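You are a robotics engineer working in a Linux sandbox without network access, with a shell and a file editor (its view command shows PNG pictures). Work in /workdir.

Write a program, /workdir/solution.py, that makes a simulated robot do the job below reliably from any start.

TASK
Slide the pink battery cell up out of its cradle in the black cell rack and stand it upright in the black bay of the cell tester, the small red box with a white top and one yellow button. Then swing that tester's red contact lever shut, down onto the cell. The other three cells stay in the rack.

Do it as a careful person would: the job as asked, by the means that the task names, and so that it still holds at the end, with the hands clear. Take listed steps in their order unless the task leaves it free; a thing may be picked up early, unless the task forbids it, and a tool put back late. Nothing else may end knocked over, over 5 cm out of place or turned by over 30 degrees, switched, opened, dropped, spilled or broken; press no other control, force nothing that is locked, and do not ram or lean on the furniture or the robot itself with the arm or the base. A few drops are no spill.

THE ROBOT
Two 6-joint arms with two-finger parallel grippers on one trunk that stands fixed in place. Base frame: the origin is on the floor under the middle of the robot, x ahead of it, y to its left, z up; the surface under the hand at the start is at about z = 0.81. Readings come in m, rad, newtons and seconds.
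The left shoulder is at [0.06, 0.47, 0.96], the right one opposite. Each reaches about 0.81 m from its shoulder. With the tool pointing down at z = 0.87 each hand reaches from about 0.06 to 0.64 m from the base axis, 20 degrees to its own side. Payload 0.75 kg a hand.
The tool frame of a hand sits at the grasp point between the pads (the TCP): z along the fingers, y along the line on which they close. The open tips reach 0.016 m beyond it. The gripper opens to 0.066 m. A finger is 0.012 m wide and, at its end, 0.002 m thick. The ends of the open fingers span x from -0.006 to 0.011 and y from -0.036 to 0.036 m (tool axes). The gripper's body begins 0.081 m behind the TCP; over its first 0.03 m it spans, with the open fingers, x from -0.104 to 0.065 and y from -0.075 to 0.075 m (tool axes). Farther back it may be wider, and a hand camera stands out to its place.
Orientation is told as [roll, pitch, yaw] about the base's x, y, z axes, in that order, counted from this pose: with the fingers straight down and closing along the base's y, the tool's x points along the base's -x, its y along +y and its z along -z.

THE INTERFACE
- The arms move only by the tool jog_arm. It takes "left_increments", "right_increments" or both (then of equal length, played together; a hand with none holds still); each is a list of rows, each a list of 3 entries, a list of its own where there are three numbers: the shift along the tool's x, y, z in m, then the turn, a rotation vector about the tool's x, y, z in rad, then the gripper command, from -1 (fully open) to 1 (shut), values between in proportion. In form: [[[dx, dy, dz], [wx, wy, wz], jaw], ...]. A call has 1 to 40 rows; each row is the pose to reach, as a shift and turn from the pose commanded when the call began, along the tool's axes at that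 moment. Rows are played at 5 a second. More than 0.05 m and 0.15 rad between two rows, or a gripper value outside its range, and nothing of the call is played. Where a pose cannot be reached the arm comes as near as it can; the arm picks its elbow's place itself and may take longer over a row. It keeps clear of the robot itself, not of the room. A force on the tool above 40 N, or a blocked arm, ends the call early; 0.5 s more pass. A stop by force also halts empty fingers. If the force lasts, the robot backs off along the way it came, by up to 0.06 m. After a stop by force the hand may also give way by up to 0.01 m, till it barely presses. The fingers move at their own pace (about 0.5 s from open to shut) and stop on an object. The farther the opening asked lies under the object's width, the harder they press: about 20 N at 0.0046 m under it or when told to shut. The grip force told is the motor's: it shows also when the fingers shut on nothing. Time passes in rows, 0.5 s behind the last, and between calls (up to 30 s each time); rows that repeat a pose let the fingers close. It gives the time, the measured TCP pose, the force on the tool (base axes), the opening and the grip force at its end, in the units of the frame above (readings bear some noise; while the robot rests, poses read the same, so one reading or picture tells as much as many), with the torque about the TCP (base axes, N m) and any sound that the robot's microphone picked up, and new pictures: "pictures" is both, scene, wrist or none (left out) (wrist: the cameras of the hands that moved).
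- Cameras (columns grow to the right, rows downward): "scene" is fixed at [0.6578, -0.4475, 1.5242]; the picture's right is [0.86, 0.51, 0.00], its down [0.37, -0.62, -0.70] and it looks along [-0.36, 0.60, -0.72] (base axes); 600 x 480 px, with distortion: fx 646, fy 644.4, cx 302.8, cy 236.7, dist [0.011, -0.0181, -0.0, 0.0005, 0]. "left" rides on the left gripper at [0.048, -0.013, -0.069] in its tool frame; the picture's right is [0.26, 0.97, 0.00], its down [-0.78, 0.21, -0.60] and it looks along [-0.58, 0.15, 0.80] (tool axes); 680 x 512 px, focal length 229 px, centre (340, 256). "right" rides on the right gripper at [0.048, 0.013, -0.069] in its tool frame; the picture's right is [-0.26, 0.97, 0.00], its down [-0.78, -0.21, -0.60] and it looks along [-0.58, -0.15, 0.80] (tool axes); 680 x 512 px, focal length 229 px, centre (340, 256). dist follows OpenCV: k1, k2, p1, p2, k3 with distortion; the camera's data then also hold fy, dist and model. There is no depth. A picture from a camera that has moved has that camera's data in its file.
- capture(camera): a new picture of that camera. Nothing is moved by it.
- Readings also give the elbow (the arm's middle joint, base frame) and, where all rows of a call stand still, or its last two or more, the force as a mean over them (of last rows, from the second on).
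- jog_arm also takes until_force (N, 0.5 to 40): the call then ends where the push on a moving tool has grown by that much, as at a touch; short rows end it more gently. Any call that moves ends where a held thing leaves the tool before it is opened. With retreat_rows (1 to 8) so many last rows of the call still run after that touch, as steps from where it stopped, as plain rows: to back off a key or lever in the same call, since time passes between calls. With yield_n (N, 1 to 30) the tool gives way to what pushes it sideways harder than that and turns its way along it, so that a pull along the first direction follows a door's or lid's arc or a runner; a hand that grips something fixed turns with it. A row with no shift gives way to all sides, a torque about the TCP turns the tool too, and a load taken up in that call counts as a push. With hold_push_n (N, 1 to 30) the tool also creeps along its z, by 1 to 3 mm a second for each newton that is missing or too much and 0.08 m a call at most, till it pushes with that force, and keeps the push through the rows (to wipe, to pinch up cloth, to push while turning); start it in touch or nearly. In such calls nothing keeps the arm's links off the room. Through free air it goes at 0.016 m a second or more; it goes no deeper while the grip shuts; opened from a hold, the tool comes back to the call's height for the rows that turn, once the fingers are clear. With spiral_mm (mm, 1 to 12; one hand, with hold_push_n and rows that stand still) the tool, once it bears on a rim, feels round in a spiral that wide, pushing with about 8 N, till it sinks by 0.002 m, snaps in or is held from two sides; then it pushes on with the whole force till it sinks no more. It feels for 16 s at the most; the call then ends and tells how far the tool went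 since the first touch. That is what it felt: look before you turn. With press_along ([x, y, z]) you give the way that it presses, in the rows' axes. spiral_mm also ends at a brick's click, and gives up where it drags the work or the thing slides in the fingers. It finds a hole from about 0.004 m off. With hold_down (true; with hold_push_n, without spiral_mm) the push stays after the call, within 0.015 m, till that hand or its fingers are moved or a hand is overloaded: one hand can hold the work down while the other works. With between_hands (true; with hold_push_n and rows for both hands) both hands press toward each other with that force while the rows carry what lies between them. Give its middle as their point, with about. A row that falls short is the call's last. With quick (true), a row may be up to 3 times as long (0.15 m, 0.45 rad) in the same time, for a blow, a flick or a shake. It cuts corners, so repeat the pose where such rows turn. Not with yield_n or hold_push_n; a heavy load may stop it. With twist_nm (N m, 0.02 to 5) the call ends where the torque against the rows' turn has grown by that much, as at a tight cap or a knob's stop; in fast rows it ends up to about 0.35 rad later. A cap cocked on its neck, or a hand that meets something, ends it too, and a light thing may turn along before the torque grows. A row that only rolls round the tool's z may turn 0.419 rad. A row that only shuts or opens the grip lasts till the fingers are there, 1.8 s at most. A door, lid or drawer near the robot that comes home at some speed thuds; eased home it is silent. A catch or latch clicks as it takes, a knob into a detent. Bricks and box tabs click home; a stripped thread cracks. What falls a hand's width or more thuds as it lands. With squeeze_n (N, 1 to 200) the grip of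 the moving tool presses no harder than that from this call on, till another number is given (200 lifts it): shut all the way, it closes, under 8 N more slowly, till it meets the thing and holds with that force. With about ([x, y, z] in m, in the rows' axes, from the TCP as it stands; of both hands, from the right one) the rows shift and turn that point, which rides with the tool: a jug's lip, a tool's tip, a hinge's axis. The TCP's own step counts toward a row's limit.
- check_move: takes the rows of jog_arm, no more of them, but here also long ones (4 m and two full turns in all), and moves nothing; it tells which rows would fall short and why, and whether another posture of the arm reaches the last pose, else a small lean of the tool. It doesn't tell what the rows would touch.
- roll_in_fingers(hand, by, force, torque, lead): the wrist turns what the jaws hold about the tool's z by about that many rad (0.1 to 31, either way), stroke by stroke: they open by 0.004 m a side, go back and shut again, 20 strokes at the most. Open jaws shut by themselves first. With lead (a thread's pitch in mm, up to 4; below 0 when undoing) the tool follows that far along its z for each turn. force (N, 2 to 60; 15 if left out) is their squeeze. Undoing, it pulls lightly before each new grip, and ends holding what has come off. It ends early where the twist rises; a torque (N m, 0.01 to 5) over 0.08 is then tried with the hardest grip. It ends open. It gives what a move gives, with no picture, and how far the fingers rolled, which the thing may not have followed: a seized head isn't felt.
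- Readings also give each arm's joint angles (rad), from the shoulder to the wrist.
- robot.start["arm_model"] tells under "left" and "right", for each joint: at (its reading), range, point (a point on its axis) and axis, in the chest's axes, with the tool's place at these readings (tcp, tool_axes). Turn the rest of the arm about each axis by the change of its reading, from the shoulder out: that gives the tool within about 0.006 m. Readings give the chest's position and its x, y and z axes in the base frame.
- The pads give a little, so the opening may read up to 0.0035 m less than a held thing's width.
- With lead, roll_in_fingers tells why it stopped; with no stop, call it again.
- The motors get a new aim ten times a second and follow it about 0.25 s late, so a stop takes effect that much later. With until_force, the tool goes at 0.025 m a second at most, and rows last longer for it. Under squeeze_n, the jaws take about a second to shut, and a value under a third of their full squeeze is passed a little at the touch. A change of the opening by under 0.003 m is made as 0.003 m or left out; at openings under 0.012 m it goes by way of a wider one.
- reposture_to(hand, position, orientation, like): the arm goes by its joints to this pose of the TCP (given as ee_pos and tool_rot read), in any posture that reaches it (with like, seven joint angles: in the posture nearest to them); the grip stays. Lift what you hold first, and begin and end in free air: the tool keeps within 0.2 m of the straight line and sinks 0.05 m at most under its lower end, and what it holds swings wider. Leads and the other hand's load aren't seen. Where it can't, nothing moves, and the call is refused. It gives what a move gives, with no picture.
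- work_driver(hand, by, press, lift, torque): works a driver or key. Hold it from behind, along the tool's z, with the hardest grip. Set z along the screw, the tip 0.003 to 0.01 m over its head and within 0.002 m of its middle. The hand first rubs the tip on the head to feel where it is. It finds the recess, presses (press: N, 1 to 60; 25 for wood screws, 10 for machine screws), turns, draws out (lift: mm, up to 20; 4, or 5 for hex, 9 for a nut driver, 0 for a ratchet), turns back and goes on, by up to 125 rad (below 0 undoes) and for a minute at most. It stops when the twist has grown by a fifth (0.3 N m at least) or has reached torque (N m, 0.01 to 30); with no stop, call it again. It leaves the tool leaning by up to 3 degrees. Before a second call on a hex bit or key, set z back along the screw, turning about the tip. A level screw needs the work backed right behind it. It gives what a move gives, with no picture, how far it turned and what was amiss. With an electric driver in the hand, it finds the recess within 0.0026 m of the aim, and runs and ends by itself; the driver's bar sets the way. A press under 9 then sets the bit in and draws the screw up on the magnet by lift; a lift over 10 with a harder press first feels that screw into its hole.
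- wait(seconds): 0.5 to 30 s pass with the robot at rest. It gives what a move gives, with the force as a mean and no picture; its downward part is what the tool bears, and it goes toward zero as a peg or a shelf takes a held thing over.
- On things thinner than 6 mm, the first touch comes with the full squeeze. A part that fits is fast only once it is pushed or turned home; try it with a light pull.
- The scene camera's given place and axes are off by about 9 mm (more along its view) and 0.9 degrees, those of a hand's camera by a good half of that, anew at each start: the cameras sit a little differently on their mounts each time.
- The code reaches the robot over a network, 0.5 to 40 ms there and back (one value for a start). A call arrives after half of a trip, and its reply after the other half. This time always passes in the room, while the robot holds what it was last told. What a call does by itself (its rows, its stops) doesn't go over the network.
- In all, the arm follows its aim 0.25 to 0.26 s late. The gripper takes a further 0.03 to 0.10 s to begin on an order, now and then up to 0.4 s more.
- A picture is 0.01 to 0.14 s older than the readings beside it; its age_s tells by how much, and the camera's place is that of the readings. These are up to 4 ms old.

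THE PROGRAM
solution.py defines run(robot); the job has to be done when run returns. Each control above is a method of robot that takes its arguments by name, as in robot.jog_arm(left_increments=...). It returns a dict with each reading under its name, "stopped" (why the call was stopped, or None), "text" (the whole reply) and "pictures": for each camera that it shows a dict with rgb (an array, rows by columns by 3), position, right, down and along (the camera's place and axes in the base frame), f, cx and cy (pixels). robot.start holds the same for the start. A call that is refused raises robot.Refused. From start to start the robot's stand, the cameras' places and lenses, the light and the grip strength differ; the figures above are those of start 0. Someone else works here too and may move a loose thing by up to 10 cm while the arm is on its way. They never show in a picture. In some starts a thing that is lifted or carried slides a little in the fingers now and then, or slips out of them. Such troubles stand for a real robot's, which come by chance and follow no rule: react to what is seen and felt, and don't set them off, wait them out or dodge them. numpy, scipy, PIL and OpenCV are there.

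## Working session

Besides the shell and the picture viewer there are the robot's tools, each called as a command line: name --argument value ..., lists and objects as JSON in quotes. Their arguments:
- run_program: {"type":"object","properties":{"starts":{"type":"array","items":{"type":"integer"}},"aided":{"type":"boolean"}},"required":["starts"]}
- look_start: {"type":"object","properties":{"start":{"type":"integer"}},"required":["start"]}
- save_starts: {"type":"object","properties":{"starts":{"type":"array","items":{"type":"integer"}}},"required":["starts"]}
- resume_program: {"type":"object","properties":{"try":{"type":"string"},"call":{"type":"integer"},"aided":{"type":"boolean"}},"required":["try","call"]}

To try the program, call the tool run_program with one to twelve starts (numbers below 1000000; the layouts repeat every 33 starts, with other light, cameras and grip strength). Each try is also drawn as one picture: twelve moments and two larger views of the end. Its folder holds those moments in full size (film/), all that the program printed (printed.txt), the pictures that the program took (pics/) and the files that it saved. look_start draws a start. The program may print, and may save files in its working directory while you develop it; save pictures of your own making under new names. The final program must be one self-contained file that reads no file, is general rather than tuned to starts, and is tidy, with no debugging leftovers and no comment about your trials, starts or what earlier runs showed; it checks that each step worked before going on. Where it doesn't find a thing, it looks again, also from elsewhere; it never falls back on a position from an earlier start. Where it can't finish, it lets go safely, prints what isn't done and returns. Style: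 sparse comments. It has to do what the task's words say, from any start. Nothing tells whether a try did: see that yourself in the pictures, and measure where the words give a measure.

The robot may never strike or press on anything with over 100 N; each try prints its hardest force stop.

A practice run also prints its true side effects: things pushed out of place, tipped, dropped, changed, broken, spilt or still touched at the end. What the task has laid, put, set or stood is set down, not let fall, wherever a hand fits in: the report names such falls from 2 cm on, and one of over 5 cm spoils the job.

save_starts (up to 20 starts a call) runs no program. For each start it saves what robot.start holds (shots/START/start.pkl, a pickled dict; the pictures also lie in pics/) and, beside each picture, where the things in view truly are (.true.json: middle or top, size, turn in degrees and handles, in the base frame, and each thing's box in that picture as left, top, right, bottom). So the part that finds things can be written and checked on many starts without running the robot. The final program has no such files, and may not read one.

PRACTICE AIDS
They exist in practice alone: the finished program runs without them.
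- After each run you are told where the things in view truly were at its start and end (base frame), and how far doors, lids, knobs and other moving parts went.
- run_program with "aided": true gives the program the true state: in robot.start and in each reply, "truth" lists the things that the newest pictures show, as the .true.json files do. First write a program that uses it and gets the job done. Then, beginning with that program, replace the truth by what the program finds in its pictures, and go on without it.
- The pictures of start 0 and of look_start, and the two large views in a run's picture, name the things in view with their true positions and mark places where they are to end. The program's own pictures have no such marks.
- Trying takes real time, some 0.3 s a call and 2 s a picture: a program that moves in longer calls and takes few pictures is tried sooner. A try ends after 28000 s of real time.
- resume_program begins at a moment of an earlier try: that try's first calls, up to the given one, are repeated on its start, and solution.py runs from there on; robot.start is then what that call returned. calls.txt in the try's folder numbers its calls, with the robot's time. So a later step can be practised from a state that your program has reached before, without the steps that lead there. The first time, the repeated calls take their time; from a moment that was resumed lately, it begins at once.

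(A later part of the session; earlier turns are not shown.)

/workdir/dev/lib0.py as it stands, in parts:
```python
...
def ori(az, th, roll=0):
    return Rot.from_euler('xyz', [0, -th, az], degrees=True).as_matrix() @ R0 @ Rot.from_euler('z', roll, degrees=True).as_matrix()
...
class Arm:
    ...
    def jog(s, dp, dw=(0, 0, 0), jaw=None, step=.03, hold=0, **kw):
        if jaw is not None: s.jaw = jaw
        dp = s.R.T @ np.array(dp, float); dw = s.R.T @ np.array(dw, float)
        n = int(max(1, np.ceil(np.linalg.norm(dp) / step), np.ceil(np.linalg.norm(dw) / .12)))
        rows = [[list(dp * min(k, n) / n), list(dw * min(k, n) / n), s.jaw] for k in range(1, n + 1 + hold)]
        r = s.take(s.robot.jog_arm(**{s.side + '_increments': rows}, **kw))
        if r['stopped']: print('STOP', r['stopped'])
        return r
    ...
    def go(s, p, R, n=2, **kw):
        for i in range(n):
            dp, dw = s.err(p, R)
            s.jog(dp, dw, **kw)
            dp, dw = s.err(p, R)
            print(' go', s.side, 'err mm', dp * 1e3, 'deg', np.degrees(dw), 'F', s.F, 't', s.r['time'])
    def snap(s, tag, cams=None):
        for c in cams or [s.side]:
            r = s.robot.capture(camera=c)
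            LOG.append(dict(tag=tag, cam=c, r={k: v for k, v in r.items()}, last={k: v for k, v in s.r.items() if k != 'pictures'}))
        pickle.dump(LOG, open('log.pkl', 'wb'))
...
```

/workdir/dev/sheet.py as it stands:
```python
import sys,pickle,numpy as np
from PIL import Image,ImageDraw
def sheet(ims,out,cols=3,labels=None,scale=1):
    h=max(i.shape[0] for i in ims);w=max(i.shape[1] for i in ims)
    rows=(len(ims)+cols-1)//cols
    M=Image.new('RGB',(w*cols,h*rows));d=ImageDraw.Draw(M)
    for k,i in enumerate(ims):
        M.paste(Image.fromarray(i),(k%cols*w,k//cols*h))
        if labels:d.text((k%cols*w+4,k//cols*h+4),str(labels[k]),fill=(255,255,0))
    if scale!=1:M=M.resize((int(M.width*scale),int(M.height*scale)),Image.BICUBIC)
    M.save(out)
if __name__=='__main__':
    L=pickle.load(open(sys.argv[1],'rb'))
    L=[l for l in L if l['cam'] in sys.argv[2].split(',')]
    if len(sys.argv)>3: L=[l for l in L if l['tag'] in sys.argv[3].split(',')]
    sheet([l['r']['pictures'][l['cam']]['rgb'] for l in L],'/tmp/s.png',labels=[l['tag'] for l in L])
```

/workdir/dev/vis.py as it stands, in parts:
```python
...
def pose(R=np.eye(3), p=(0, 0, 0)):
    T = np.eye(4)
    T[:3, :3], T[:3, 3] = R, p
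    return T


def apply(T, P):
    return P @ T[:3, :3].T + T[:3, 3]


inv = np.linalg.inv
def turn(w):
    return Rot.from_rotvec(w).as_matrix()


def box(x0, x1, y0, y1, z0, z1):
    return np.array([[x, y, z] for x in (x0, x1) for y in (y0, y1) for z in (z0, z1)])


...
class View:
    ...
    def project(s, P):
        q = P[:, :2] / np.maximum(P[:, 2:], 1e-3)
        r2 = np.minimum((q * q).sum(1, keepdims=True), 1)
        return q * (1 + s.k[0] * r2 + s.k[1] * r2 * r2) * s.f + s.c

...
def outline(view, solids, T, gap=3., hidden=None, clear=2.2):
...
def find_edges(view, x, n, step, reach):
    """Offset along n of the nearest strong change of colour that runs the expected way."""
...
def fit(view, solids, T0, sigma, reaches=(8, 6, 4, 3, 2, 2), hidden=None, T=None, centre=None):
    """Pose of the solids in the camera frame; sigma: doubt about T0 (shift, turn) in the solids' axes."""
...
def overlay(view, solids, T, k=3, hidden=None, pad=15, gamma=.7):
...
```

View /tmp/s.png

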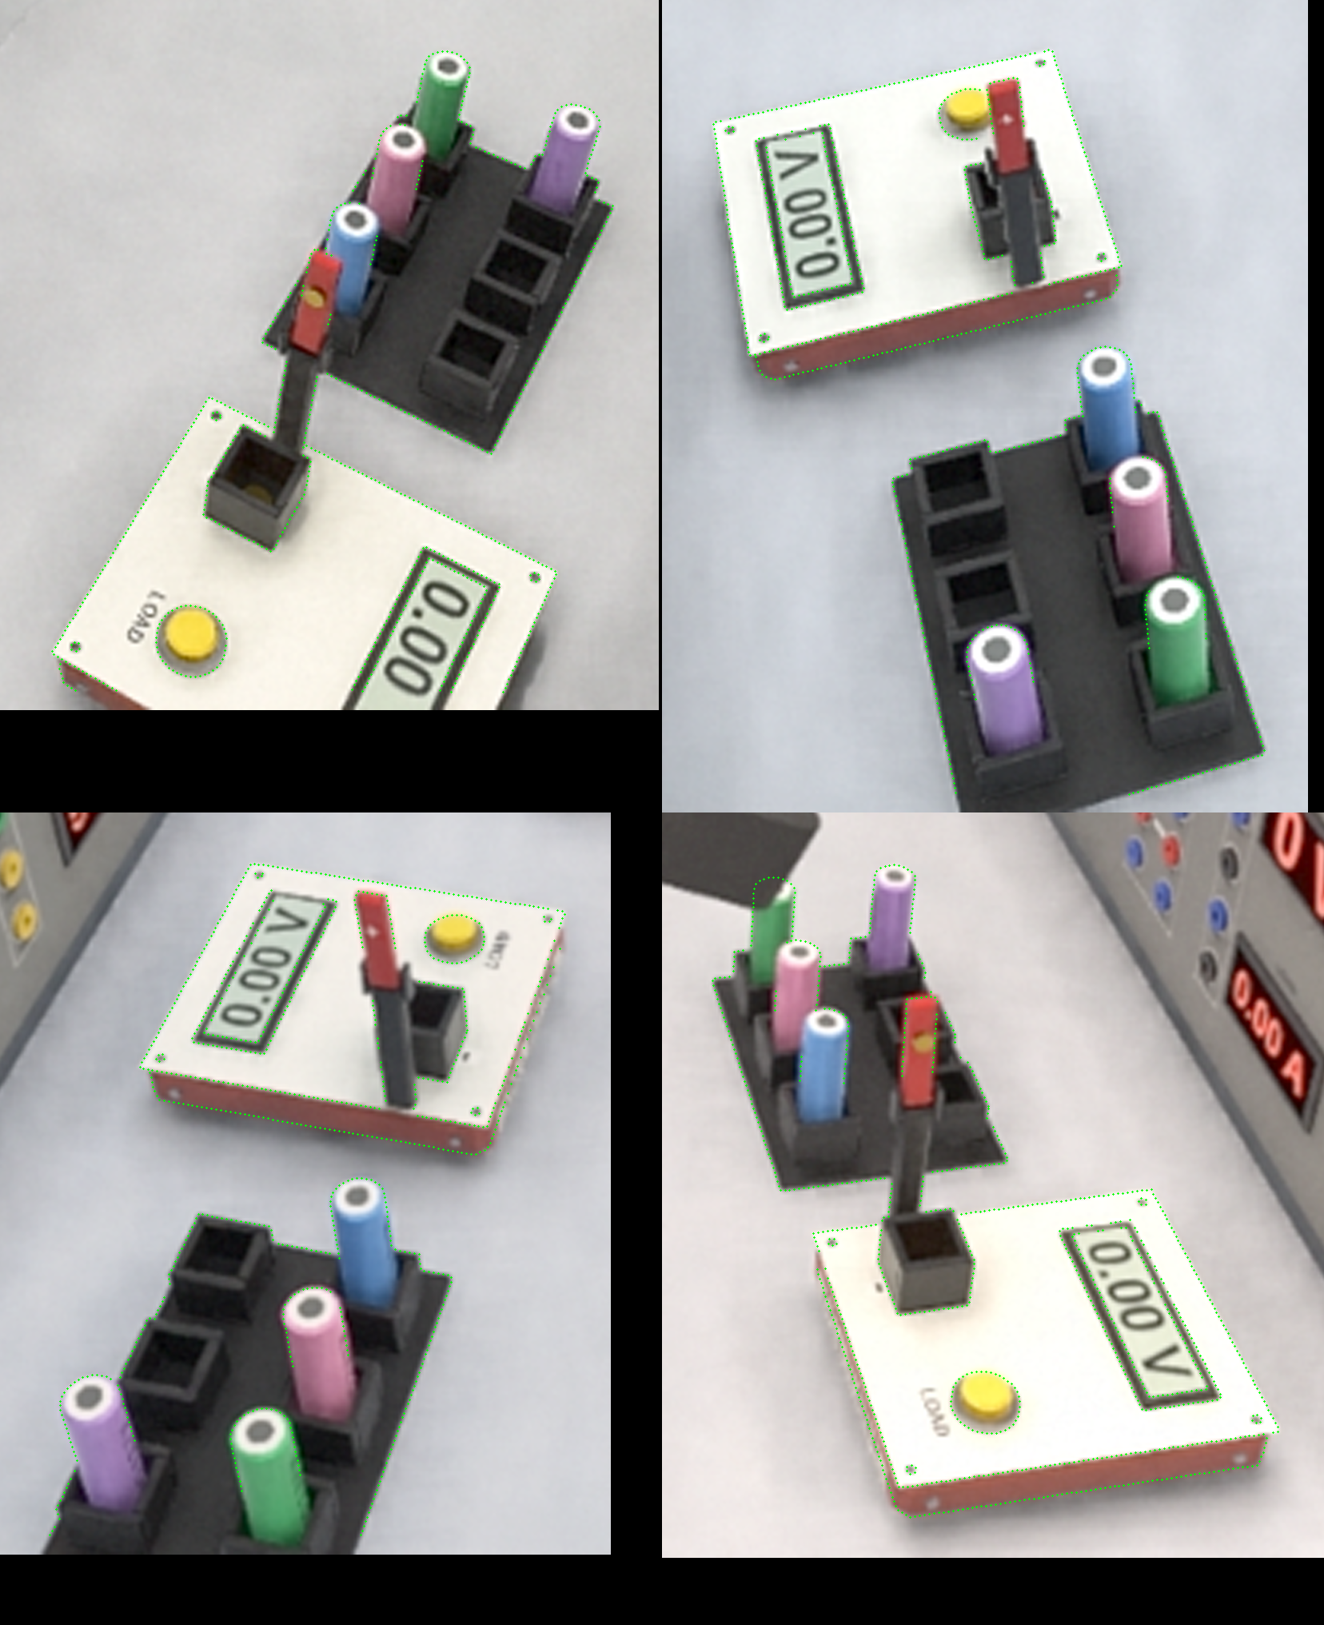

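```bash
cd /workdir; python3 - <<'E'
import pickle,sys,cv2,numpy as np
sys.path.insert(0,'dev')
from sheet import sheet
def z(a,x0,y0,w,h,k):
    a=cv2.resize(a[y0:y0+h,x0:x0+w],None,fx=k,fy=k,interpolation=cv2.INTER_CUBIC)
    return (255*(a/255.)**.5).astype(np.uint8)
ims=[]
for i,c in[(0,'left'),(0,'right'),(5,'left'),(11,'left')]:
    s=pickle.load(open(f'shots/{i}/start.pkl','rb'))
    ims.append(z(s['pictures'][c]['rgb'],140,160,400,200,2.4))
sheet(ims,'/tmp/s.png',cols=2)
E
```

```text
(no output)
```

View /tmp/s.png

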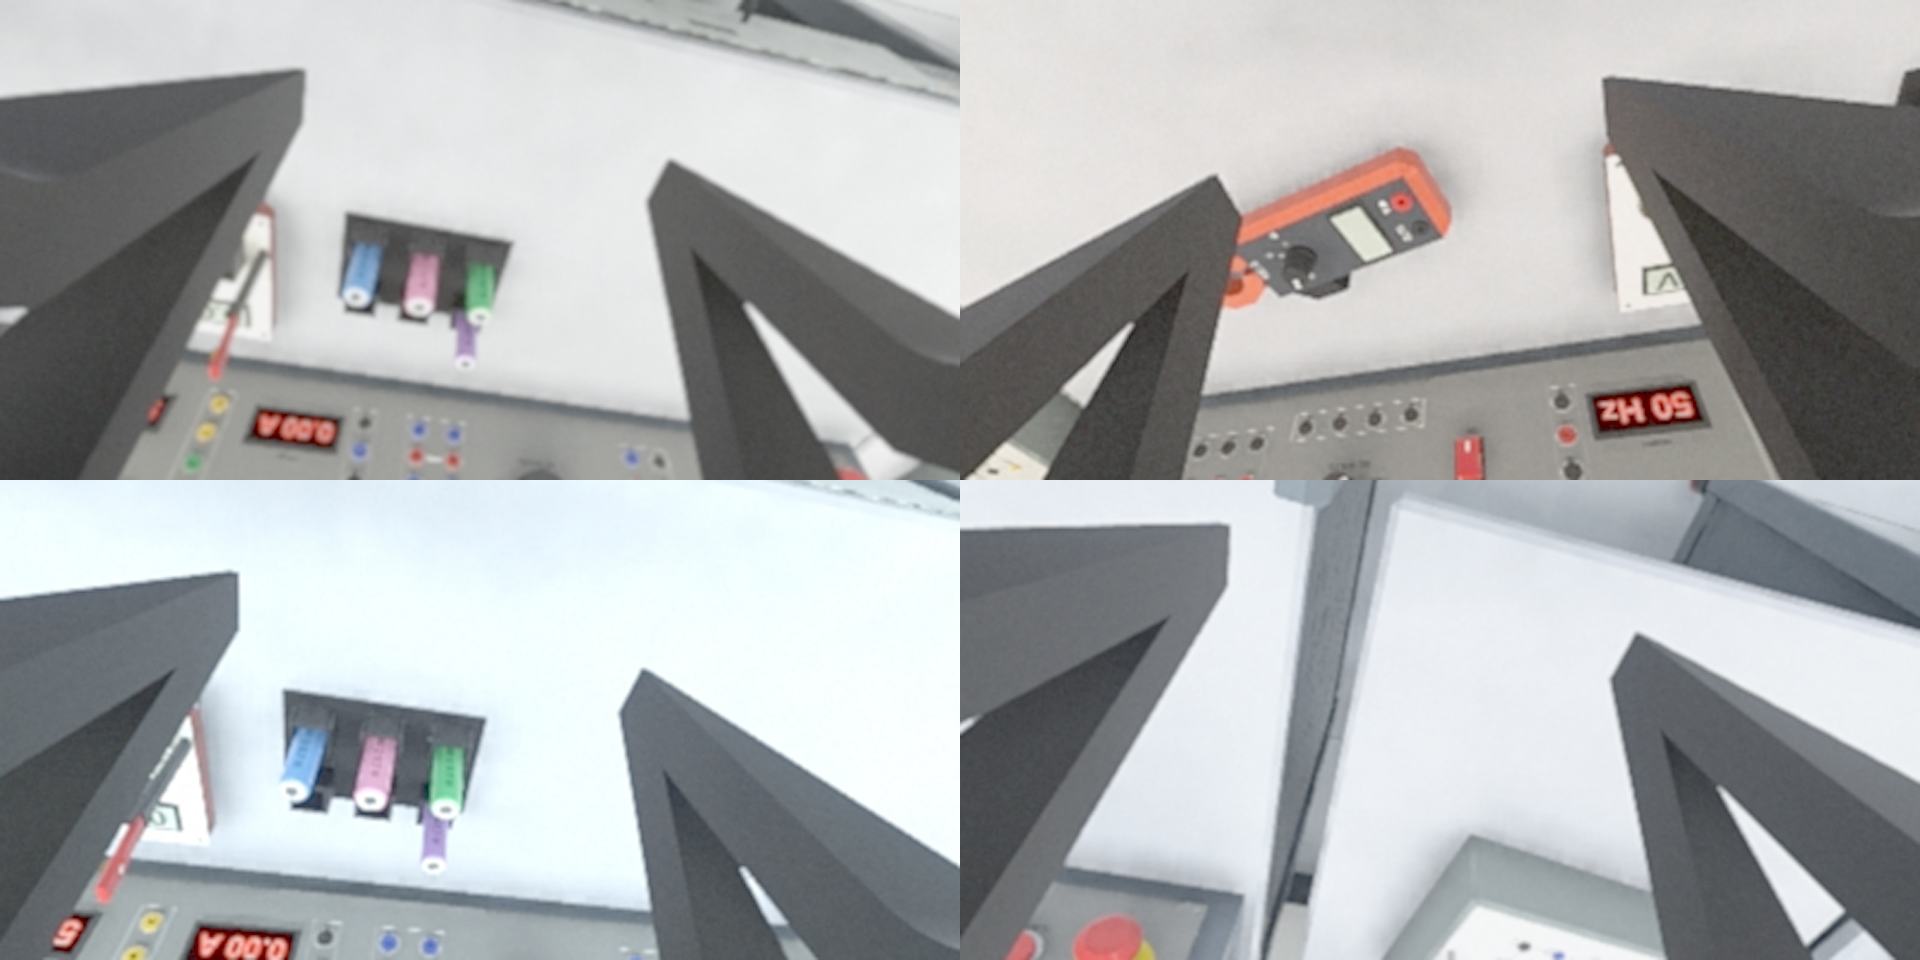

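```bash
cd /workdir; cat >> dev/model.py <<'E'
F0=dict(tx0=-.003,tx1=.008,tt=.002,fx0=-.012,fx1=.02,ft=.012,fi=0.,ti=0.,tz=.016)
def fingers(d,opening):
    g=type('g',(),d);S=[]
    for s in(-1,1):
        tip=box(g.tx0,g.tx1,g.ti,g.tt,g.tz,g.tz)[::2];mid=box(g.fx0,g.fx1,g.fi,g.ft,-.02,-.02)[::2]
        m=lambda V:(V+[0,opening/2,0])*[1,s,1]
        S.append((m(np.vstack([tip,mid])),'black',8))
        S.append((m(np.vstack([box(-.016,.023,-.002,.016,-.016,-.016)[::2],box(-.03,.036,-.002,.026,-.05,-.05)[::2]])),'hide',9))
    return S
R0=np.diag([-1.,1,-1])
def tool(r,side): return pose(Rot.from_euler('xyz',r[side+'_tool_rot']).as_matrix()@R0,r[side+'_ee_pos'])
E
cat > dev/t2.py <<'E'
import sys,pickle,json;sys.path.insert(0,'/workdir/dev')
from model import *
from sheet import sheet
def coarse3(v,S,T0):
    b=cv2.GaussianBlur(v.rgb,(0,0),2).mean(2);best=(-1e9,)
    X,x,n=outline(v,S,T0)[:3]
    def at(p):
        p=np.clip(np.round(p).astype(int),0,[v.w-1,v.h-1]);return b[p[:,1],p[:,0]]
    for dz in np.arange(-.012,.0121,.003):
        x=v.project(apply(T0,X)+[0,0,dz]);z=apply(T0,X)[:,2:]+dz
        for dx in np.arange(-.01,.0101,.001):
            for dy in np.arange(-.01,.0101,.001):
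                p=x+np.array([dx,dy])*v.f/z
                i=at(p-3*n);s=(np.clip(at(p+3*n)-i,-40,40)-np.maximum(i-70,0)*.3).mean()
                if s>best[0]:best=(s,dx,dy,dz)
    return pose(p=best[1:])@T0
if __name__=='__main__':
    items=[]
    for i in range(33):
        s=pickle.load(open(f'/workdir/shots/{i}/start.pkl','rb'))
        for c in('left','right'):
            v=View(s['pictures'][c]);T0=inv(v.T)@tool(s,c);items.append([v,T0,None,s[c+'_opening'],c])
    for c in('left','right'):
        M=np.array([inv(t[1]) for t in items if t[4]==c]);print(c,np.round(M.mean(0),5),M.std(0).max())
    d=dict(F0);keys=['tx0','tx1','fx0','fx1','ft']
    for t in items:t[2]=coarse3(t[0],fingers(d,t[3]),t[1])
    sig=np.array([.004]*3+[.006]*3)
    for reach in [8,8,6,5,4,3,3,2,2]:
        H=np.eye(len(keys))/.02**2;b=np.zeros(len(keys));shs=[];dev=[]
        for t in items:
            v,T0,T,op,c=t;S=fingers(d,op)
            T,sh=fit(v,S,T0,sig,reaches=(reach,reach),T=T);t[2]=T;shs.append(sh)
            off=np.cumsum([0]+[len(s[0]) for s in S]);V=np.vstack([s[0] for s in S])
            dV=np.stack([(np.vstack([s[0] for s in fingers({**d,k:d[k]+1e-5},op)])-V)/1e-5 for k in keys],-1)
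            X,x,n,step,si,so,e1,e2,tt=outline(v,S,T)
            o,wt,_=find_edges(v,x,n,step,reach);seen=x+o[:,None]*n
            res=lambda M,X=X:((v.project(apply(M,X))-seen)*n).sum(1)
            r=res(T)
            Jp=np.stack([(res(T@pose(turn(q[3:]),q[:3]))-r)/1e-5 for q in np.eye(6)*1e-5],1)
            Jx=np.stack([(res(T,X+q)-r)/1e-5 for q in np.eye(3)*1e-5],1)
            Jd=np.einsum('ij,ijk->ik',Jx,dV[off[si]+e1]*(1-tt)[:,None,None]+dV[off[si]+e2]*tt[:,None,None])
            w=wt/(1+(r/max(.5,reach/2))**2)**2
            D=inv(T0)@T;pr=np.r_[D[:3,3],Rot.from_matrix(D[:3,:3]).as_rotvec()];dev.append(pr)
            A=Jp.T@(Jp*w[:,None])+np.diag(1/sig**2);B=Jp.T@(Jd*w[:,None])
            H+=Jd.T@(Jd*w[:,None])-B.T@np.linalg.solve(A,B);b+=Jd.T@(w*r)-B.T@np.linalg.solve(A,Jp.T@(w*r)+pr/sig**2)
        for k,s in zip(keys,-np.linalg.solve(H,b)):d[k]+=s
        print(np.mean(shs).round(2),np.min(shs).round(2),' '.join('%s=%.2f'%(k,d[k]*1e3) for k in keys))
    dev=np.array(dev);print(np.round(dev.mean(0)*1e3,2),np.round(dev.std(0)*1e3,2),np.round(abs(dev).max(0)*1e3,2))
    print(np.round(shs,2))
    sheet([overlay(t[0],fingers(d,t[3]),t[2],k=3,gamma=.5) for t in items[:4]],'/tmp/s.png',cols=2,scale=.8)
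E
time python3 dev/t2.py
```

```text
left [[ 2.5613e-01 -7.7566e-01 -5.7685e-01  4.7610e-02]
 [ 9.6664e-01  2.0566e-01  1.5265e-01 -1.1400e-02]
 [ 2.3000e-04 -5.9670e-01  8.0246e-01 -6.9860e-02]
 [ 0.0000e+00  0.0000e+00  0.0000e+00  1.0000e+00]] 0.0010949562684205586
right [[-2.5608e-01 -7.7565e-01 -5.7687e-01  4.8070e-02]
 [ 9.6665e-01 -2.0531e-01 -1.5305e-01  1.3440e-02]
 [ 2.8000e-04 -5.9683e-01  8.0237e-01 -6.8040e-02]
 [ 0.0000e+00  0.0000e+00  0.0000e+00  1.0000e+00]] 0.001173295601508727
0.32 0.1 tx0=-0.42 tx1=9.67 fx0=-8.82 fx1=18.63 ft=12.72
0.64 0.4 tx0=-0.33 tx1=9.20 fx0=-7.68 fx1=18.11 ft=12.30
0.81 0.42 tx0=-0.38 tx1=9.20 fx0=-7.43 fx1=18.12 ft=12.08
0.82 0.4 tx0=-0.37 tx1=9.21 fx0=-7.40 fx1=18.14 ft=11.98
0.83 0.36 tx0=-0.38 tx1=9.20 fx0=-7.44 fx1=18.12 ft=11.91
0.83 0.32 tx0=-0.35 tx1=9.21 fx0=-7.49 fx1=18.10 ft=11.91
0.83 0.32 tx0=-0.35 tx1=9.22 fx0=-7.51 fx1=18.11 ft=11.90
0.83 0.33 tx0=-0.32 tx1=9.24 fx0=-7.61 fx1=18.07 ft=11.95
0.83 0.32 tx0=-0.30 tx1=9.25 fx0=-7.67 fx1=18.06 ft=11.97
[-0.01  0.54 -0.97 -0.23  0.53  0.47] [3.64 3.4  4.04 2.9  1.82 3.24] [8.67 8.78 9.63 7.64 7.08 9.23]
[0.88 0.77 0.86 0.8  0.85 0.8  0.42 0.82 0.84 0.87 0.88 0.85 0.72 0.73
 0.98 0.86 0.89 0.85 0.77 0.66 0.89 0.95 0.89 0.82 0.75 0.78 0.87 0.85
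 0.89 0.88 0.68 0.76 0.88 0.32 0.89 0.78 0.84 0.88 0.8  0.91 0.84 0.92
 0.89 0.84 0.93 0.84 0.92 0.92 0.83 0.8  0.81 0.87 0.87 0.82 0.78 0.84
 0.93 0.73 0.8  0.51 0.89 0.91 0.95 0.86 0.9  0.87]
real	0m15.092s
user	0m14.827s
sys	0m0.399s
```

View /tmp/s.png

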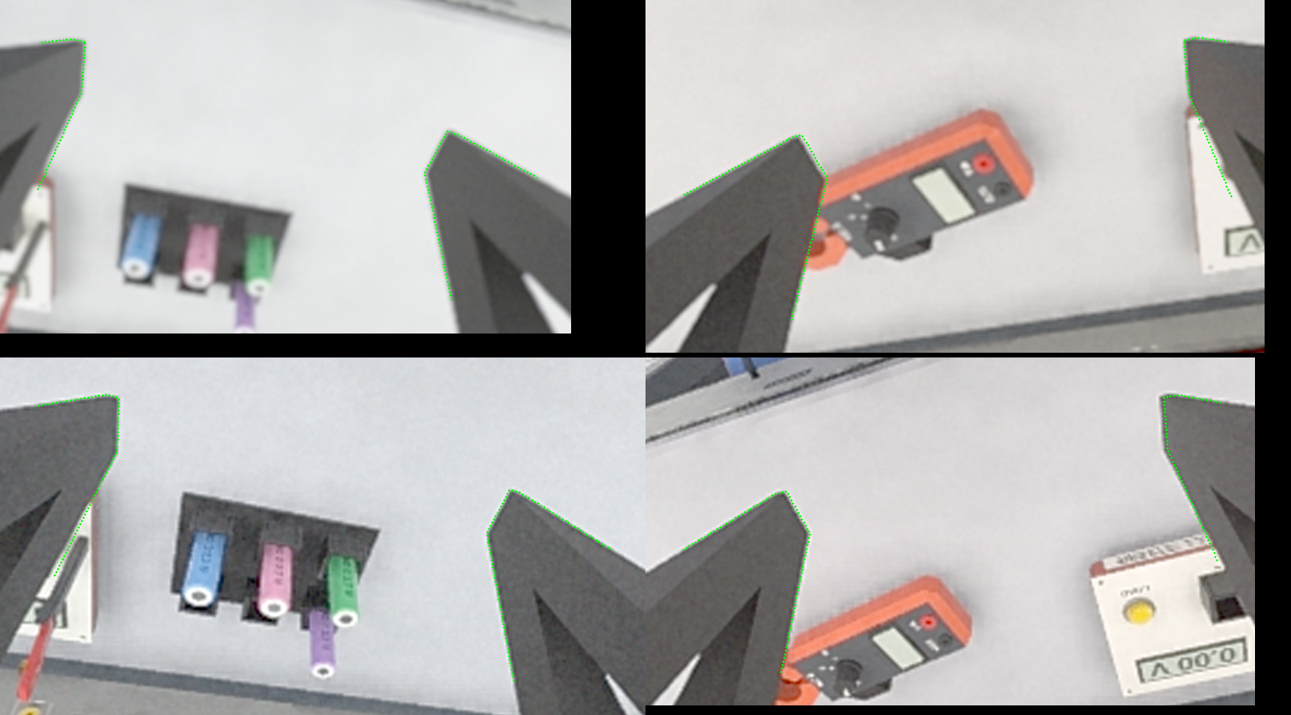

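```bash
cd /workdir; cat > dev/e2.py <<'E'
def run(robot):
    A = {'left': Arm(robot, 'left'), 'right': Arm(robot, 'right')}
    tr = robot.start['truth']
    bay = np.array([t for t in tr if t['name'] == 'cell tester bay'][0]['top'])
    cell = bay + [-.013, .152, .027]
    A['right'].go([.35, -.33, 1.08], ori(20, 20), n=1)
    for side, sg in (('left', 1), ('right', -1)):
        a = A[side]
        a.go([.45, sg * .33 if side == 'left' else -.2, .96], ori(0, 0), n=1)
        for j in (-1, -.3, .2, .45, .8):
            a.jog([0, 0, 0], jaw=j); a.snap('jaw')
        a.jog([0, 0, .1], jaw=-1)
        a.go([.35, sg * .33, 1.08], ori(-sg * 20, 20), n=1)
    for side, sg in (('right', -1), ('left', 1)):
        a = A[side]
        a.go(bay + [-.1, sg * .05, .16], ori(-sg * 25, 35), n=2); a.snap('t')
        a.go(bay + [-.06, sg * .03, .13], ori(-sg * 25, 50), n=2); a.snap('t')
        a.go(bay + [-.06, 0, .09], ori(-sg * 10, 60), n=2, jaw=.4); a.snap('t')
        a.go(bay + [-.05, 0, .07], ori(-sg * 10, 65), n=2); a.snap('t')
        if side == 'right':
            a.go(bay + [-.1, sg * .05, .16], ori(-sg * 25, 35), n=1, jaw=-1)
            a.go([.35, sg * .33, 1.08], ori(-sg * 20, 20), n=1)
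    a = A['left']
    a.go(bay + [-.04, 0, .075], ori(-8, 65), n=3)
    steps = []
    for ax, seq in ((1, [-1] * 6 + [1] * 10 + [-1] * 4), (2, [1] * 6 + [-1] * 10 + [1] * 4), (0, [-1] * 6 + [1] * 10 + [-1] * 4)):
        for k, s in enumerate(seq):
            d = np.zeros(3); d[ax] = s * .002
            a.jog(d); steps.append((d, {k: v for k, v in a.r.items() if k not in ('pictures', 'truth')}))
            if k % 2: a.snap('step%d' % (len(steps) - 1))
    pickle.dump(steps, open('steps.pkl', 'wb'))
    a.go(cell + [-.08, 0, .11], ori(-8, 55), n=2, jaw=-.3); a.snap('r')
    a.go(cell + [-.06, 0, .05], ori(-8, 60), n=2); a.snap('r')
    a.go(cell + [-.045, 0, .015], ori(-8, 65), n=2); a.snap('r')
E
cat dev/lib0.py dev/e2.py | sed 's/print(.\ go/#/' > solution.py
```

```text
(no output)
```

run_program --starts '[1,5]' --aided true

```text
start 1: the program ran to its end; ended at 99 s after 155 calls; force stops 0; side effects: none; picture: runs/004_start1/film.png
truly, at the start (base frame, m): battery cell middle [0.522, 0.18, 0.849], turned -90.0 degrees; cell tester bay top [0.535, 0.028, 0.841], turned -90.0 degrees; cell tester bay contact lever middle [0.535, 0.059, 0.93], turned to 95.0 degrees (shut 0.0, open 95.0); battery cell middle [0.522, 0.134, 0.849], turned -90.0 degrees; battery cell middle [0.522, 0.226, 0.849], turned -90.0 degrees; cell rack middle [0.55, 0.18, 0.823], turned -90.0 degrees; battery cell middle [0.578, 0.226, 0.849], turned -90.0 degrees; cell tester test button middle [0.54, -0.032, 0.843], slid to -0.0 (shut 0.0, open 0.003); cell tester middle [0.57, 0.0, 0.862], turned -90.0 degrees; clamp meter second range knob middle [0.525, -0.265, 0.854], turned to 0.0 degrees (shut 0.0, open 150.0); clamp meter middle [0.526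, -0.267, 0.827], turned -168.0 degrees; second power console voltage knob middle [0.691, 0.32, 0.925], turned to -0.0 degrees (shut 0.0, open 228.0); second desk left drawer middle [0.482, 0.36, 0.691], slid to 0.0 (shut 0.0, open 0.32); second clamp meter jaw trigger middle [0.56, -0.311, 0.827], turned to -0.0 degrees (shut 0.0, open 28.0)
truly, at the end (base frame, m): battery cell middle [0.522, 0.18, 0.849], turned -90.0 degrees; cell tester bay top [0.535, 0.028, 0.841], turned -90.0 degrees; cell tester bay contact lever middle [0.535, 0.059, 0.93], turned to 95.0 degrees (shut 0.0, open 95.0); battery cell middle [0.522, 0.134, 0.849], turned -90.0 degrees; battery cell middle [0.522, 0.226, 0.849], turned -90.0 degrees; cell rack middle [0.55, 0.18, 0.823], turned -90.0 degrees; battery cell middle [0.578, 0.226, 0.849], turned -90.0 degrees; cell tester middle [0.57, 0.0, 0.862], turned -90.0 degrees; cell tester test button middle [0.54, -0.032, 0.843], slid to -0.0 (shut 0.0, open 0.003); second power console voltage knob middle [0.691, 0.32, 0.925], turned to -0.0 degrees (shut 0.0, open 228.0); second desk left drawer middle [0.482, 0.36, 0.691], slid to 0.0 (shut 0.0, open 0.32); clamp meter second range knob middle [0.525, -0.265, 0.854], turned to 0.0 degrees (shut 0.0, open 150.0); clamp meter middle [0.526, -0.267, 0.827], turned -168.0 degrees; second clamp meter jaw trigger middle [0.56, -0.311, 0.827], turned to -0.0 degrees (shut 0.0, open 28.0); second power console direct voltage knob middle [0.691, -0.29, 0.93], turned to 0.0 degrees (shut 0.0, open 240.0); second power console direct current switch middle [0.695, -0.19, 0.91], turned to -7.0 degrees (shut -7.0, open 7.0)
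truly, parts that move: cell tester bay contact lever turns from 0 (shut) to 95 (open) degrees: 95 at the start, 95 to 95 on the way, 95 at the end; cell tester test button slides from 0 (shut) to 3 (open) mm: -0 at the start, -0 to -0 on the way, -0 at the end; clamp meter second range knob turns from 0 (shut) to 150 (open) degrees: 0 at the start, 0 to 0 on the way, 0 at the end; second power console voltage knob turns from 0 (shut) to 228 (open) degrees: -0 at the start, -0 to -0 on the way, -0 at the end; second desk left drawer slides from 0 (shut) to 320 (open) mm: 0 at the start, 0 to 0 on the way, 0 at the end; second clamp meter jaw trigger turns from 0 (shut) to 28 (open) degrees: -0 at the start, -0 to -0 on the way, -0 at the end; second power console direct voltage knob turns from 0 (shut) to 240 (open) degrees: 0 at the start, 0 to 0 on the way, 0 at the end; second power console direct current switch turns from -7 (shut) to 7 (open) degrees: -7 at the start, -7 to -7 on the way, -7 at the end

start 5: the program ran to its end; ended at 95 s after 155 calls; force stops 0; side effects: none; picture: runs/004_start5/film.png
truly, at the start (base frame, m): battery cell middle [0.522, 0.13, 0.849], turned -90.0 degrees; cell tester bay top [0.535, -0.022, 0.841], turned -90.0 degrees; cell tester bay contact lever middle [0.535, 0.009, 0.93], turned to 95.0 degrees (shut 0.0, open 95.0); battery cell middle [0.522, 0.176, 0.849], turned -90.0 degrees; battery cell middle [0.522, 0.084, 0.849], turned -90.0 degrees; cell tester test button middle [0.54, -0.082, 0.843], slid to -0.0 (shut 0.0, open 0.003); cell rack middle [0.55, 0.13, 0.823], turned -90.0 degrees; battery cell middle [0.578, 0.176, 0.849], turned -90.0 degrees; cell tester middle [0.57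, -0.05, 0.862], turned -90.0 degrees; clamp meter middle [0.526, -0.317, 0.827], turned -168.0 degrees; second clamp meter jaw trigger middle [0.56, -0.361, 0.827], turned to -0.0 degrees (shut 0.0, open 28.0); second power console voltage knob middle [0.691, 0.27, 0.925], turned to -0.0 degrees (shut 0.0, open 228.0); second power console direct current switch middle [0.695, -0.24, 0.91], turned to -7.0 degrees (shut -7.0, open 7.0); second desk left drawer middle [0.482, 0.31, 0.691], slid to 0.0 (shut 0.0, open 0.32); second desk right drawer middle [0.482, -0.29, 0.691], slid to 0.0 (shut 0.0, open 0.32); second power console direct voltage knob middle [0.691, -0.34, 0.93], turned to 0.0 degrees (shut 0.0, open 240.0)
truly, at the end (base frame, m): battery cell middle [0.522, 0.13, 0.849], turned -90.0 degrees; cell tester bay top [0.535, -0.022, 0.841], turned -90.0 degrees; cell tester bay contact lever middle [0.535, 0.009, 0.93], turned to 95.0 degrees (shut 0.0, open 95.0); battery cell middle [0.522, 0.084, 0.849], turned -90.0 degrees; battery cell middle [0.522, 0.176, 0.849], turned -90.0 degrees; cell rack middle [0.55, 0.13, 0.823], turned -90.0 degrees; battery cell middle [0.578, 0.176, 0.849], turned -90.0 degrees; cell tester middle [0.57, -0.05, 0.862], turned -90.0 degrees; cell tester test button middle [0.54, -0.082, 0.843], slid to -0.0 (shut 0.0, open 0.003); second power console voltage knob middle [0.691, 0.27, 0.925], turned to -0.0 degrees (shut 0.0, open 228.0); second desk left drawer middle [0.482, 0.31, 0.691], slid to 0.0 (shut 0.0, open 0.32); clamp meter second range knob middle [0.525, -0.315, 0.854], turned to 0.0 degrees (shut 0.0, open 150.0); clamp meter middle [0.526, -0.317, 0.827], turned -168.0 degrees; second clamp meter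 jaw trigger middle [0.56, -0.361, 0.827], turned to -0.0 degrees (shut 0.0, open 28.0); second power console direct voltage knob middle [0.691, -0.34, 0.93], turned to 0.0 degrees (shut 0.0, open 240.0); second power console direct current switch middle [0.695, -0.24, 0.91], turned to -7.0 degrees (shut -7.0, open 7.0)
truly, parts that move: cell tester bay contact lever turns from 0 (shut) to 95 (open) degrees: 95 at the start, 95 to 95 on the way, 95 at the end; cell tester test button slides from 0 (shut) to 3 (open) mm: -0 at the start, -0 to -0 on the way, -0 at the end; second clamp meter jaw trigger turns from 0 (shut) to 28 (open) degrees: -0 at the start, -0 to -0 on the way, -0 at the end; second power console voltage knob turns from 0 (shut) to 228 (open) degrees: -0 at the start, -0 to -0 on the way, -0 at the end; second power console direct current switch turns from -7 (shut) to 7 (open) degrees: -7 at the start, -7 to -7 on the way, -7 at the end; second desk left drawer slides from 0 (shut) to 320 (open) mm: 0 at the start, 0 to 0 on the way, 0 at the end; second desk right drawer slides from 0 (shut) to 320 (open) mm: 0 at the start, 0 to 0 on the way, 0 at the end; second power console direct voltage knob turns from 0 (shut) to 240 (open) degrees: 0 at the start, 0 to 0 on the way, 0 at the end
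```

```bash
cd /workdir; cat > dev/t3.py <<'E'
import sys,pickle,json;sys.path.insert(0,'/workdir/dev')
from model import *
from sheet import sheet
from t2 import coarse3
groups=[]
for i in range(33):
    s=pickle.load(open(f'/workdir/shots/{i}/start.pkl','rb'))
    for c in('left','right'):
        v=View(s['pictures'][c]);groups.append([[(v,s[c+'_opening'])],inv(v.T)@tool(s,c),None])
for run in('004_start1','004_start5'):
    L=pickle.load(open(f'/workdir/runs/{run}/log.pkl','rb'))
    for c in('left','right'):
        ls=[l for l in L if l['tag']=='jaw' and l['cam']==c]
        vs=[(View(l['r']['pictures'][c]),l['last'][c+'_opening']) for l in ls]
        print([np.round((inv(tool(l['last'],c))@v[0].T)[:3,3],4) for l,v in zip(ls,vs)][:2],[v[1] for v in vs])
        groups.append([vs,inv(vs[0][0].T)@tool(ls[0]['last'],c),None])
d=dict(F0,tx0=-.0003,tx1=.0092,fx0=-.009,fx1=.018,ft=.012,fi=.002);keys=['tx0','tx1','fx0','fx1','ft','fi','ti','tt']
for g in groups:g[2]=coarse3(g[0][0][0],fingers(d,g[0][0][1]),g[1])
sig=np.array([.004]*3+[.006]*3)
for reach in [6,6,5,4,3,3,2,2,2,2,2]:
    H=np.eye(len(keys))/.01**2;b=np.zeros(len(keys));shs=[];dev=[];back=[]
    for g in groups:
        T0,T=g[1:];JP=[];JD=[];RR=[];WW=[]
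        for v,op in g[0]:
            S=fingers(d,op)
            off=np.cumsum([0]+[len(s[0]) for s in S]);V=np.vstack([s[0] for s in S])
            dV=np.stack([(np.vstack([s[0] for s in fingers({**d,k:d[k]+1e-5},op)])-V)/1e-5 for k in keys],-1)
            X,x,n,step,si,so,e1,e2,tt=outline(v,S,T)
            o,wt,_=find_edges(v,x,n,step,reach);seen=x+o[:,None]*n
            res=lambda M,X=X:((v.project(apply(M,X))-seen)*n).sum(1)
            r=res(T)
            JP.append(np.stack([(res(T@pose(turn(q[3:]),q[:3]))-r)/1e-5 for q in np.eye(6)*1e-5],1))
            Jx=np.stack([(res(T,X+q)-r)/1e-5 for q in np.eye(3)*1e-5],1)
            JD.append(np.einsum('ij,ijk->ik',Jx,dV[off[si]+e1]*(1-tt)[:,None,None]+dV[off[si]+e2]*tt[:,None,None]))
            WW.append(wt/(1+(r/max(.5,reach/2))**2)**2*4);RR.append(r)
        Jp,Jd,r,w=map(np.concatenate,(JP,JD,RR,WW));shs.append(np.mean(abs(r)<.6))
        D=inv(T0)@T;pr=np.r_[D[:3,3],Rot.from_matrix(D[:3,:3]).as_rotvec()];dev.append(pr)
        A=Jp.T@(Jp*w[:,None])+np.diag(1/sig**2);B=Jp.T@(Jd*w[:,None]);c=Jp.T@(w*r)+pr/sig**2
        H+=Jd.T@(Jd*w[:,None])-B.T@np.linalg.solve(A,B);b+=Jd.T@(w*r)-B.T@np.linalg.solve(A,c);back.append((A,B,c))
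    st=-np.linalg.solve(H,b)
    for k,s in zip(keys,st):d[k]+=s
    for g,(A,B,c) in zip(groups,back):
        q=-np.linalg.solve(A,c+B@st);g[2]=g[2]@pose(turn(q[3:]),q[:3])
print(np.mean(shs).round(2),np.min(shs).round(2),' '.join('%s=%.2f(%.2f)'%(k,d[k]*1e3,s*1e3) for k,s in zip(keys,np.sqrt(np.diag(inv(H))))))
dev=np.array(dev);print(np.round(dev.mean(0)*1e3,2),np.round(dev.std(0)*1e3,2),np.round(abs(dev).max(0)*1e3,2))
print(np.round(shs[-4:],2),np.round(dev[-4:]*1e3,1))
g=groups[-4];sheet([overlay(v,fingers(d,op),g[2],k=3,gamma=.5) for v,op in g[0]],'/tmp/s.png',cols=3,scale=.8)
E
python3 dev/t3.py; python3 - <<'E'
import pickle,numpy as np
np.set_printoptions(precision=1,suppress=True,linewidth=200)
st=pickle.load(open('/workdir/runs/004_start5/steps.pkl','rb'))
c=np.zeros(3);p0=np.array(st[0][1]['left_ee_pos']);q0=np.array(st[0][1]['left_joint angles'])
for d,r in st:
    c+=d
    print((c*1e3).round().astype(int),(np.array(r['left_ee_pos'])-p0)*1e3,((np.array(r['left_joint angles'])-q0)*1e3)[[0,1,3,4,5,6]].round().astype(int),np.array(r['left_force']))
E
```

```text
[array([ 0.0477, -0.0112, -0.0699]), array([ 0.0479, -0.0115, -0.0695])] [0.0661, 0.0429, 0.0258, 0.0179, 0.0061]
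[array([ 0.0483,  0.0136, -0.068 ]), array([ 0.0482,  0.0136, -0.068 ])] [0.0661, 0.0429, 0.0258, 0.0179, 0.0061]
[array([ 0.0474, -0.0113, -0.0697]), array([ 0.0475, -0.0113, -0.0698])] [0.0659, 0.0429, 0.0259, 0.0181, 0.0059]
[array([ 0.0481,  0.0134, -0.0682]), array([ 0.0481,  0.0135, -0.0683])] [0.0659, 0.0429, 0.0259, 0.0181, 0.0059]
[ 0 -2  0] [0. 0. 0.] [0 0 0 0 0 0] [-10.7  19.1   2. ]
[ 0 -4  0] [ 0.6 -1.   2.3] [ 0  2 -8  4  2 -5] [-10.8  21.2   1.8]
[ 0 -6  0] [ 1.3 -3.1  1.7] [  0  11 -22   9   4 -12] [-10.4  21.9   0.9]
[ 0 -8  0] [ 1.4 -4.6  2.8] [  2  14 -33  14   7 -19] [-10.6  21.9   3. ]
[  0 -10   0] [ 1.3 -6.2  2.2] [  3  19 -43  18   9 -24] [-11.2  22.5   2.2]
[  0 -12   0] [ 0.8 -8.6  1.7] [  5  28 -57  25  14 -33] [-10.6  22.5   2.5]
[  0 -10   0] [ 1.  -9.   1.8] [  5  30 -61  27  14 -33] [ 1.8 -2.2  2.6]
[ 0 -8  0] [ 0.7 -7.8 -0.3] [  5  30 -54  21  14 -28] [  5.2 -12.    2.6]
[ 0 -6  0] [ 0.2 -5.5 -4.8] [  5  30 -40  14  14 -19] [  6.5 -13.7   0.1]
[ 0 -4  0] [ 0.4 -3.6 -8. ] [  3  30 -29   9  11 -12] [  7.6 -18.   -1.9]
[ 0 -2  0] [ -0.3  -1.  -13.1] [  2  30 -15   4   9  -5] [  8.5 -19.5  -3.8]
[0 0 0] [ -0.1   1.8 -17.5] [-2 30 -1  0  5  0] [ 10.2 -22.7  -6. ]
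[0 2 0] [ -0.6   4.2 -19.5] [-2 25 14 -8  2 13] [ 11.8 -23.1  -6.6]
[0 4 0] [ -0.4   5.9 -19.6] [ -4  21  23 -14  -1  20] [ 11.3 -22.8  -6.1]
[0 6 0] [ -0.5   8.2 -19.5] [ -5  12  39 -22  -3  28] [ 11.8 -23.2  -7.6]
[0 8 0] [  0.   10.2 -19.5] [ -9   7  47 -26  -7  33] [ 10.9 -22.5  -6.8]
[0 6 0] [  0.   10.3 -19.6] [ -9   7  49 -26  -7  33] [  5.5 -10.7  -6.6]
[0 4 0] [  0.    9.8 -18.7] [ -9   7  44 -21  -7  26] [-2.8  7.9 -5.6]
[0 2 0] [  0.7   6.7 -13.7] [ -7   7  28 -14  -7  18] [-3.9  9.8 -4.3]
[0 0 0] [  0.4   4.  -10. ] [-5  7 18 -8 -3 11] [-6.3 13.9 -2. ]
[0 0 2] [  0.    4.1 -10.3] [-4  7 16 -3 -3  6] [-5.  13.3 -3.1]
[0 0 4] [ -0.1   4.2 -10.8] [-4  7 16 -1 -1  0] [-5.9 11.8 -4.6]
[0 0 6] [ -0.2   4.5 -11.2] [-4  7 16  2 -1 -5] [-3.7  7.2 -3.4]
[0 0 8] [ -0.5   5.  -11.3] [-4  7 16  6  0 -8] [-2.1  5.8 -6.3]
[ 0  0 10] [-0.2  4.2 -9.8] [ -4   7  11  13   0 -19] [-2.   7.9 -6.9]
[ 0  0 12] [ -0.3   4.4 -10. ] [ -4   7  11  14   2 -22] [-1.1  3.9 -8.2]
[ 0  0 10] [ 0.2  3.8 -9.2] [ -4   7   7  14   2 -22] [-2.4  7.3 -6.1]
[0 0 8] [ 0.2  3.8 -9.2] [ -4   7   7  14   2 -21] [-0.4  2.1 -4.3]
[0 0 6] [ 0.4  3.7 -8.7] [ -4   7   7  11   2 -15] [ 1.2  1.4 -3.9]
[0 0 4] [ 0.6  3.7 -7.9] [ -4   7   7   7   2 -10] [-0.1  0.7 -2.2]
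[0 0 2] [ 0.9  3.4 -7.3] [-4  7  7  0  2  0] [ 4.3 -7.1 -1.8]
[0 0 0] [ 1.1  3.3 -7. ] [-4  7  7 -3  2  6] [ 1.9 -4.   0.4]
[ 0  0 -2] [ 1.1  2.7 -6.2] [-4  7  7 -7  2 11] [0.3 0.7 0.6]
[ 0  0 -4] [ 1.2  2.5 -5.8] [ -4   7   7 -10   2  16] [-0.7 -0.7  1.4]
[ 0  0 -6] [ 1.4  2.7 -5.2] [ -4   7   7 -14   2  21] [-1.8  2.   2.8]
[ 0  0 -8] [ 1.6  2.5 -4.9] [ -4   7   7 -15   2  23] [-4.4  5.   2.4]
[ 0  0 -6] [ 1.6  2.4 -4.9] [ -4   7   7 -15   2  23] [ 0.4 -2.8  1.9]
[ 0  0 -4] [ 1.6  2.5 -4.9] [ -4   7   7 -15   2  23] [ 1.2 -1.9  0.5]
[ 0  0 -2] [ 1.4  2.6 -5.3] [ -4   7   7 -14   2  20] [ 0.1 -1.7 -0.2]
[0 0 0] [ 1.3  2.8 -5.8] [-4  7  7 -8  2 13] [ 1.3 -2.8 -1.6]
[-2  0  0] [-0.4  1.4 -6.1] [ 0  7  7 -8  2 13] [  7.5 -11.8  -1.4]
[-4  0  0] [-2.   0.8 -7.5] [ 2  7 13 -8  2 14] [  9.8 -14.4  -2.6]
[-6  0  0] [ -4.6   1.9 -11.5] [ 5  7 23 -8  2 20] [ 10.7 -16.4  -3.1]
[-8  0  0] [ -6.    1.5 -11.5] [ 9  7 23 -8  5 21] [  9.6 -15.3  -3.8]
[-10   0   0] [ -8.2   2.  -14.5] [ 10   7  32 -12   7  26] [ 10.7 -18.1  -5.2]
[-12   0   0] [-10.3   1.3 -15. ] [ 16   7  34 -12  11  30] [ 11.3 -18.2  -4.4]
[-10   0   0] [-10.3   1.3 -15. ] [ 16   7  34 -12  11  30] [  9.6 -17.   -5.7]
[-8  0  0] [ -9.3   2.2 -15.2] [ 14   7  34 -12  11  25] [-1.   1.2 -5.2]
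[-6  0  0] [ -7.4   3.9 -15.1] [  9   7  34 -12  11  25] [-3.2  5.2 -3.2]
[-4  0  0] [ -5.2   3.3 -12.2] [  7   7  27 -10  11  18] [-7.  10.5 -3.6]
[-2  0  0] [ -3.6   3.9 -11.4] [ 3  7 23 -8  7 13] [-7.3 11.4 -3.1]
[0 0 0] [ -1.5   4.5 -10.7] [ 0  7 20 -7  4 11] [-8.2 10.5 -2.2]
[2 0 0] [ 0.3  3.9 -8.2] [-4  7 13 -5  2  6] [-7.4 11.8 -0.2]
[4 0 0] [ 1.8  3.3 -5.4] [-5  7  4 -3  2  0] [-10.3  14.7  -0.2]
[6 0 0] [ 5.1  3.5 -2.8] [-11   7  -3   0  -1  -7] [-10.1  17.    0.5]
[8 0 0] [ 6.4  3.4 -1.6] [-12   7  -8   2  -3 -10] [-11.   17.1   1. ]
[6 0 0] [ 6.8  3.4 -1.2] [-12   7 -10   4  -3 -12] [-2.5  3.5  1.5]
[4 0 0] [ 6.1  2.8 -1.2] [-12   7 -10   4  -3 -10] [-3.8  7.   1. ]
[2 0 0] [ 4.5  1.4 -1.1] [ -9   7 -10   2  -1  -7] [-1.   5.2  0.5]
[0 0 0] [ 2.6  0.8 -2.1] [-5  7 -7  2  0  0] [ 7.  -9.7  0.2]Traceback (most recent call last):
  File "/workdir/dev/t3.py", line 28, in <module>
    X,x,n,step,si,so,e1,e2,tt=outline(v,S,T)
    ^^^^^^^^^^^^^^^^^^^^^^^^^
TypeError: cannot unpack non-iterable NoneType object
```

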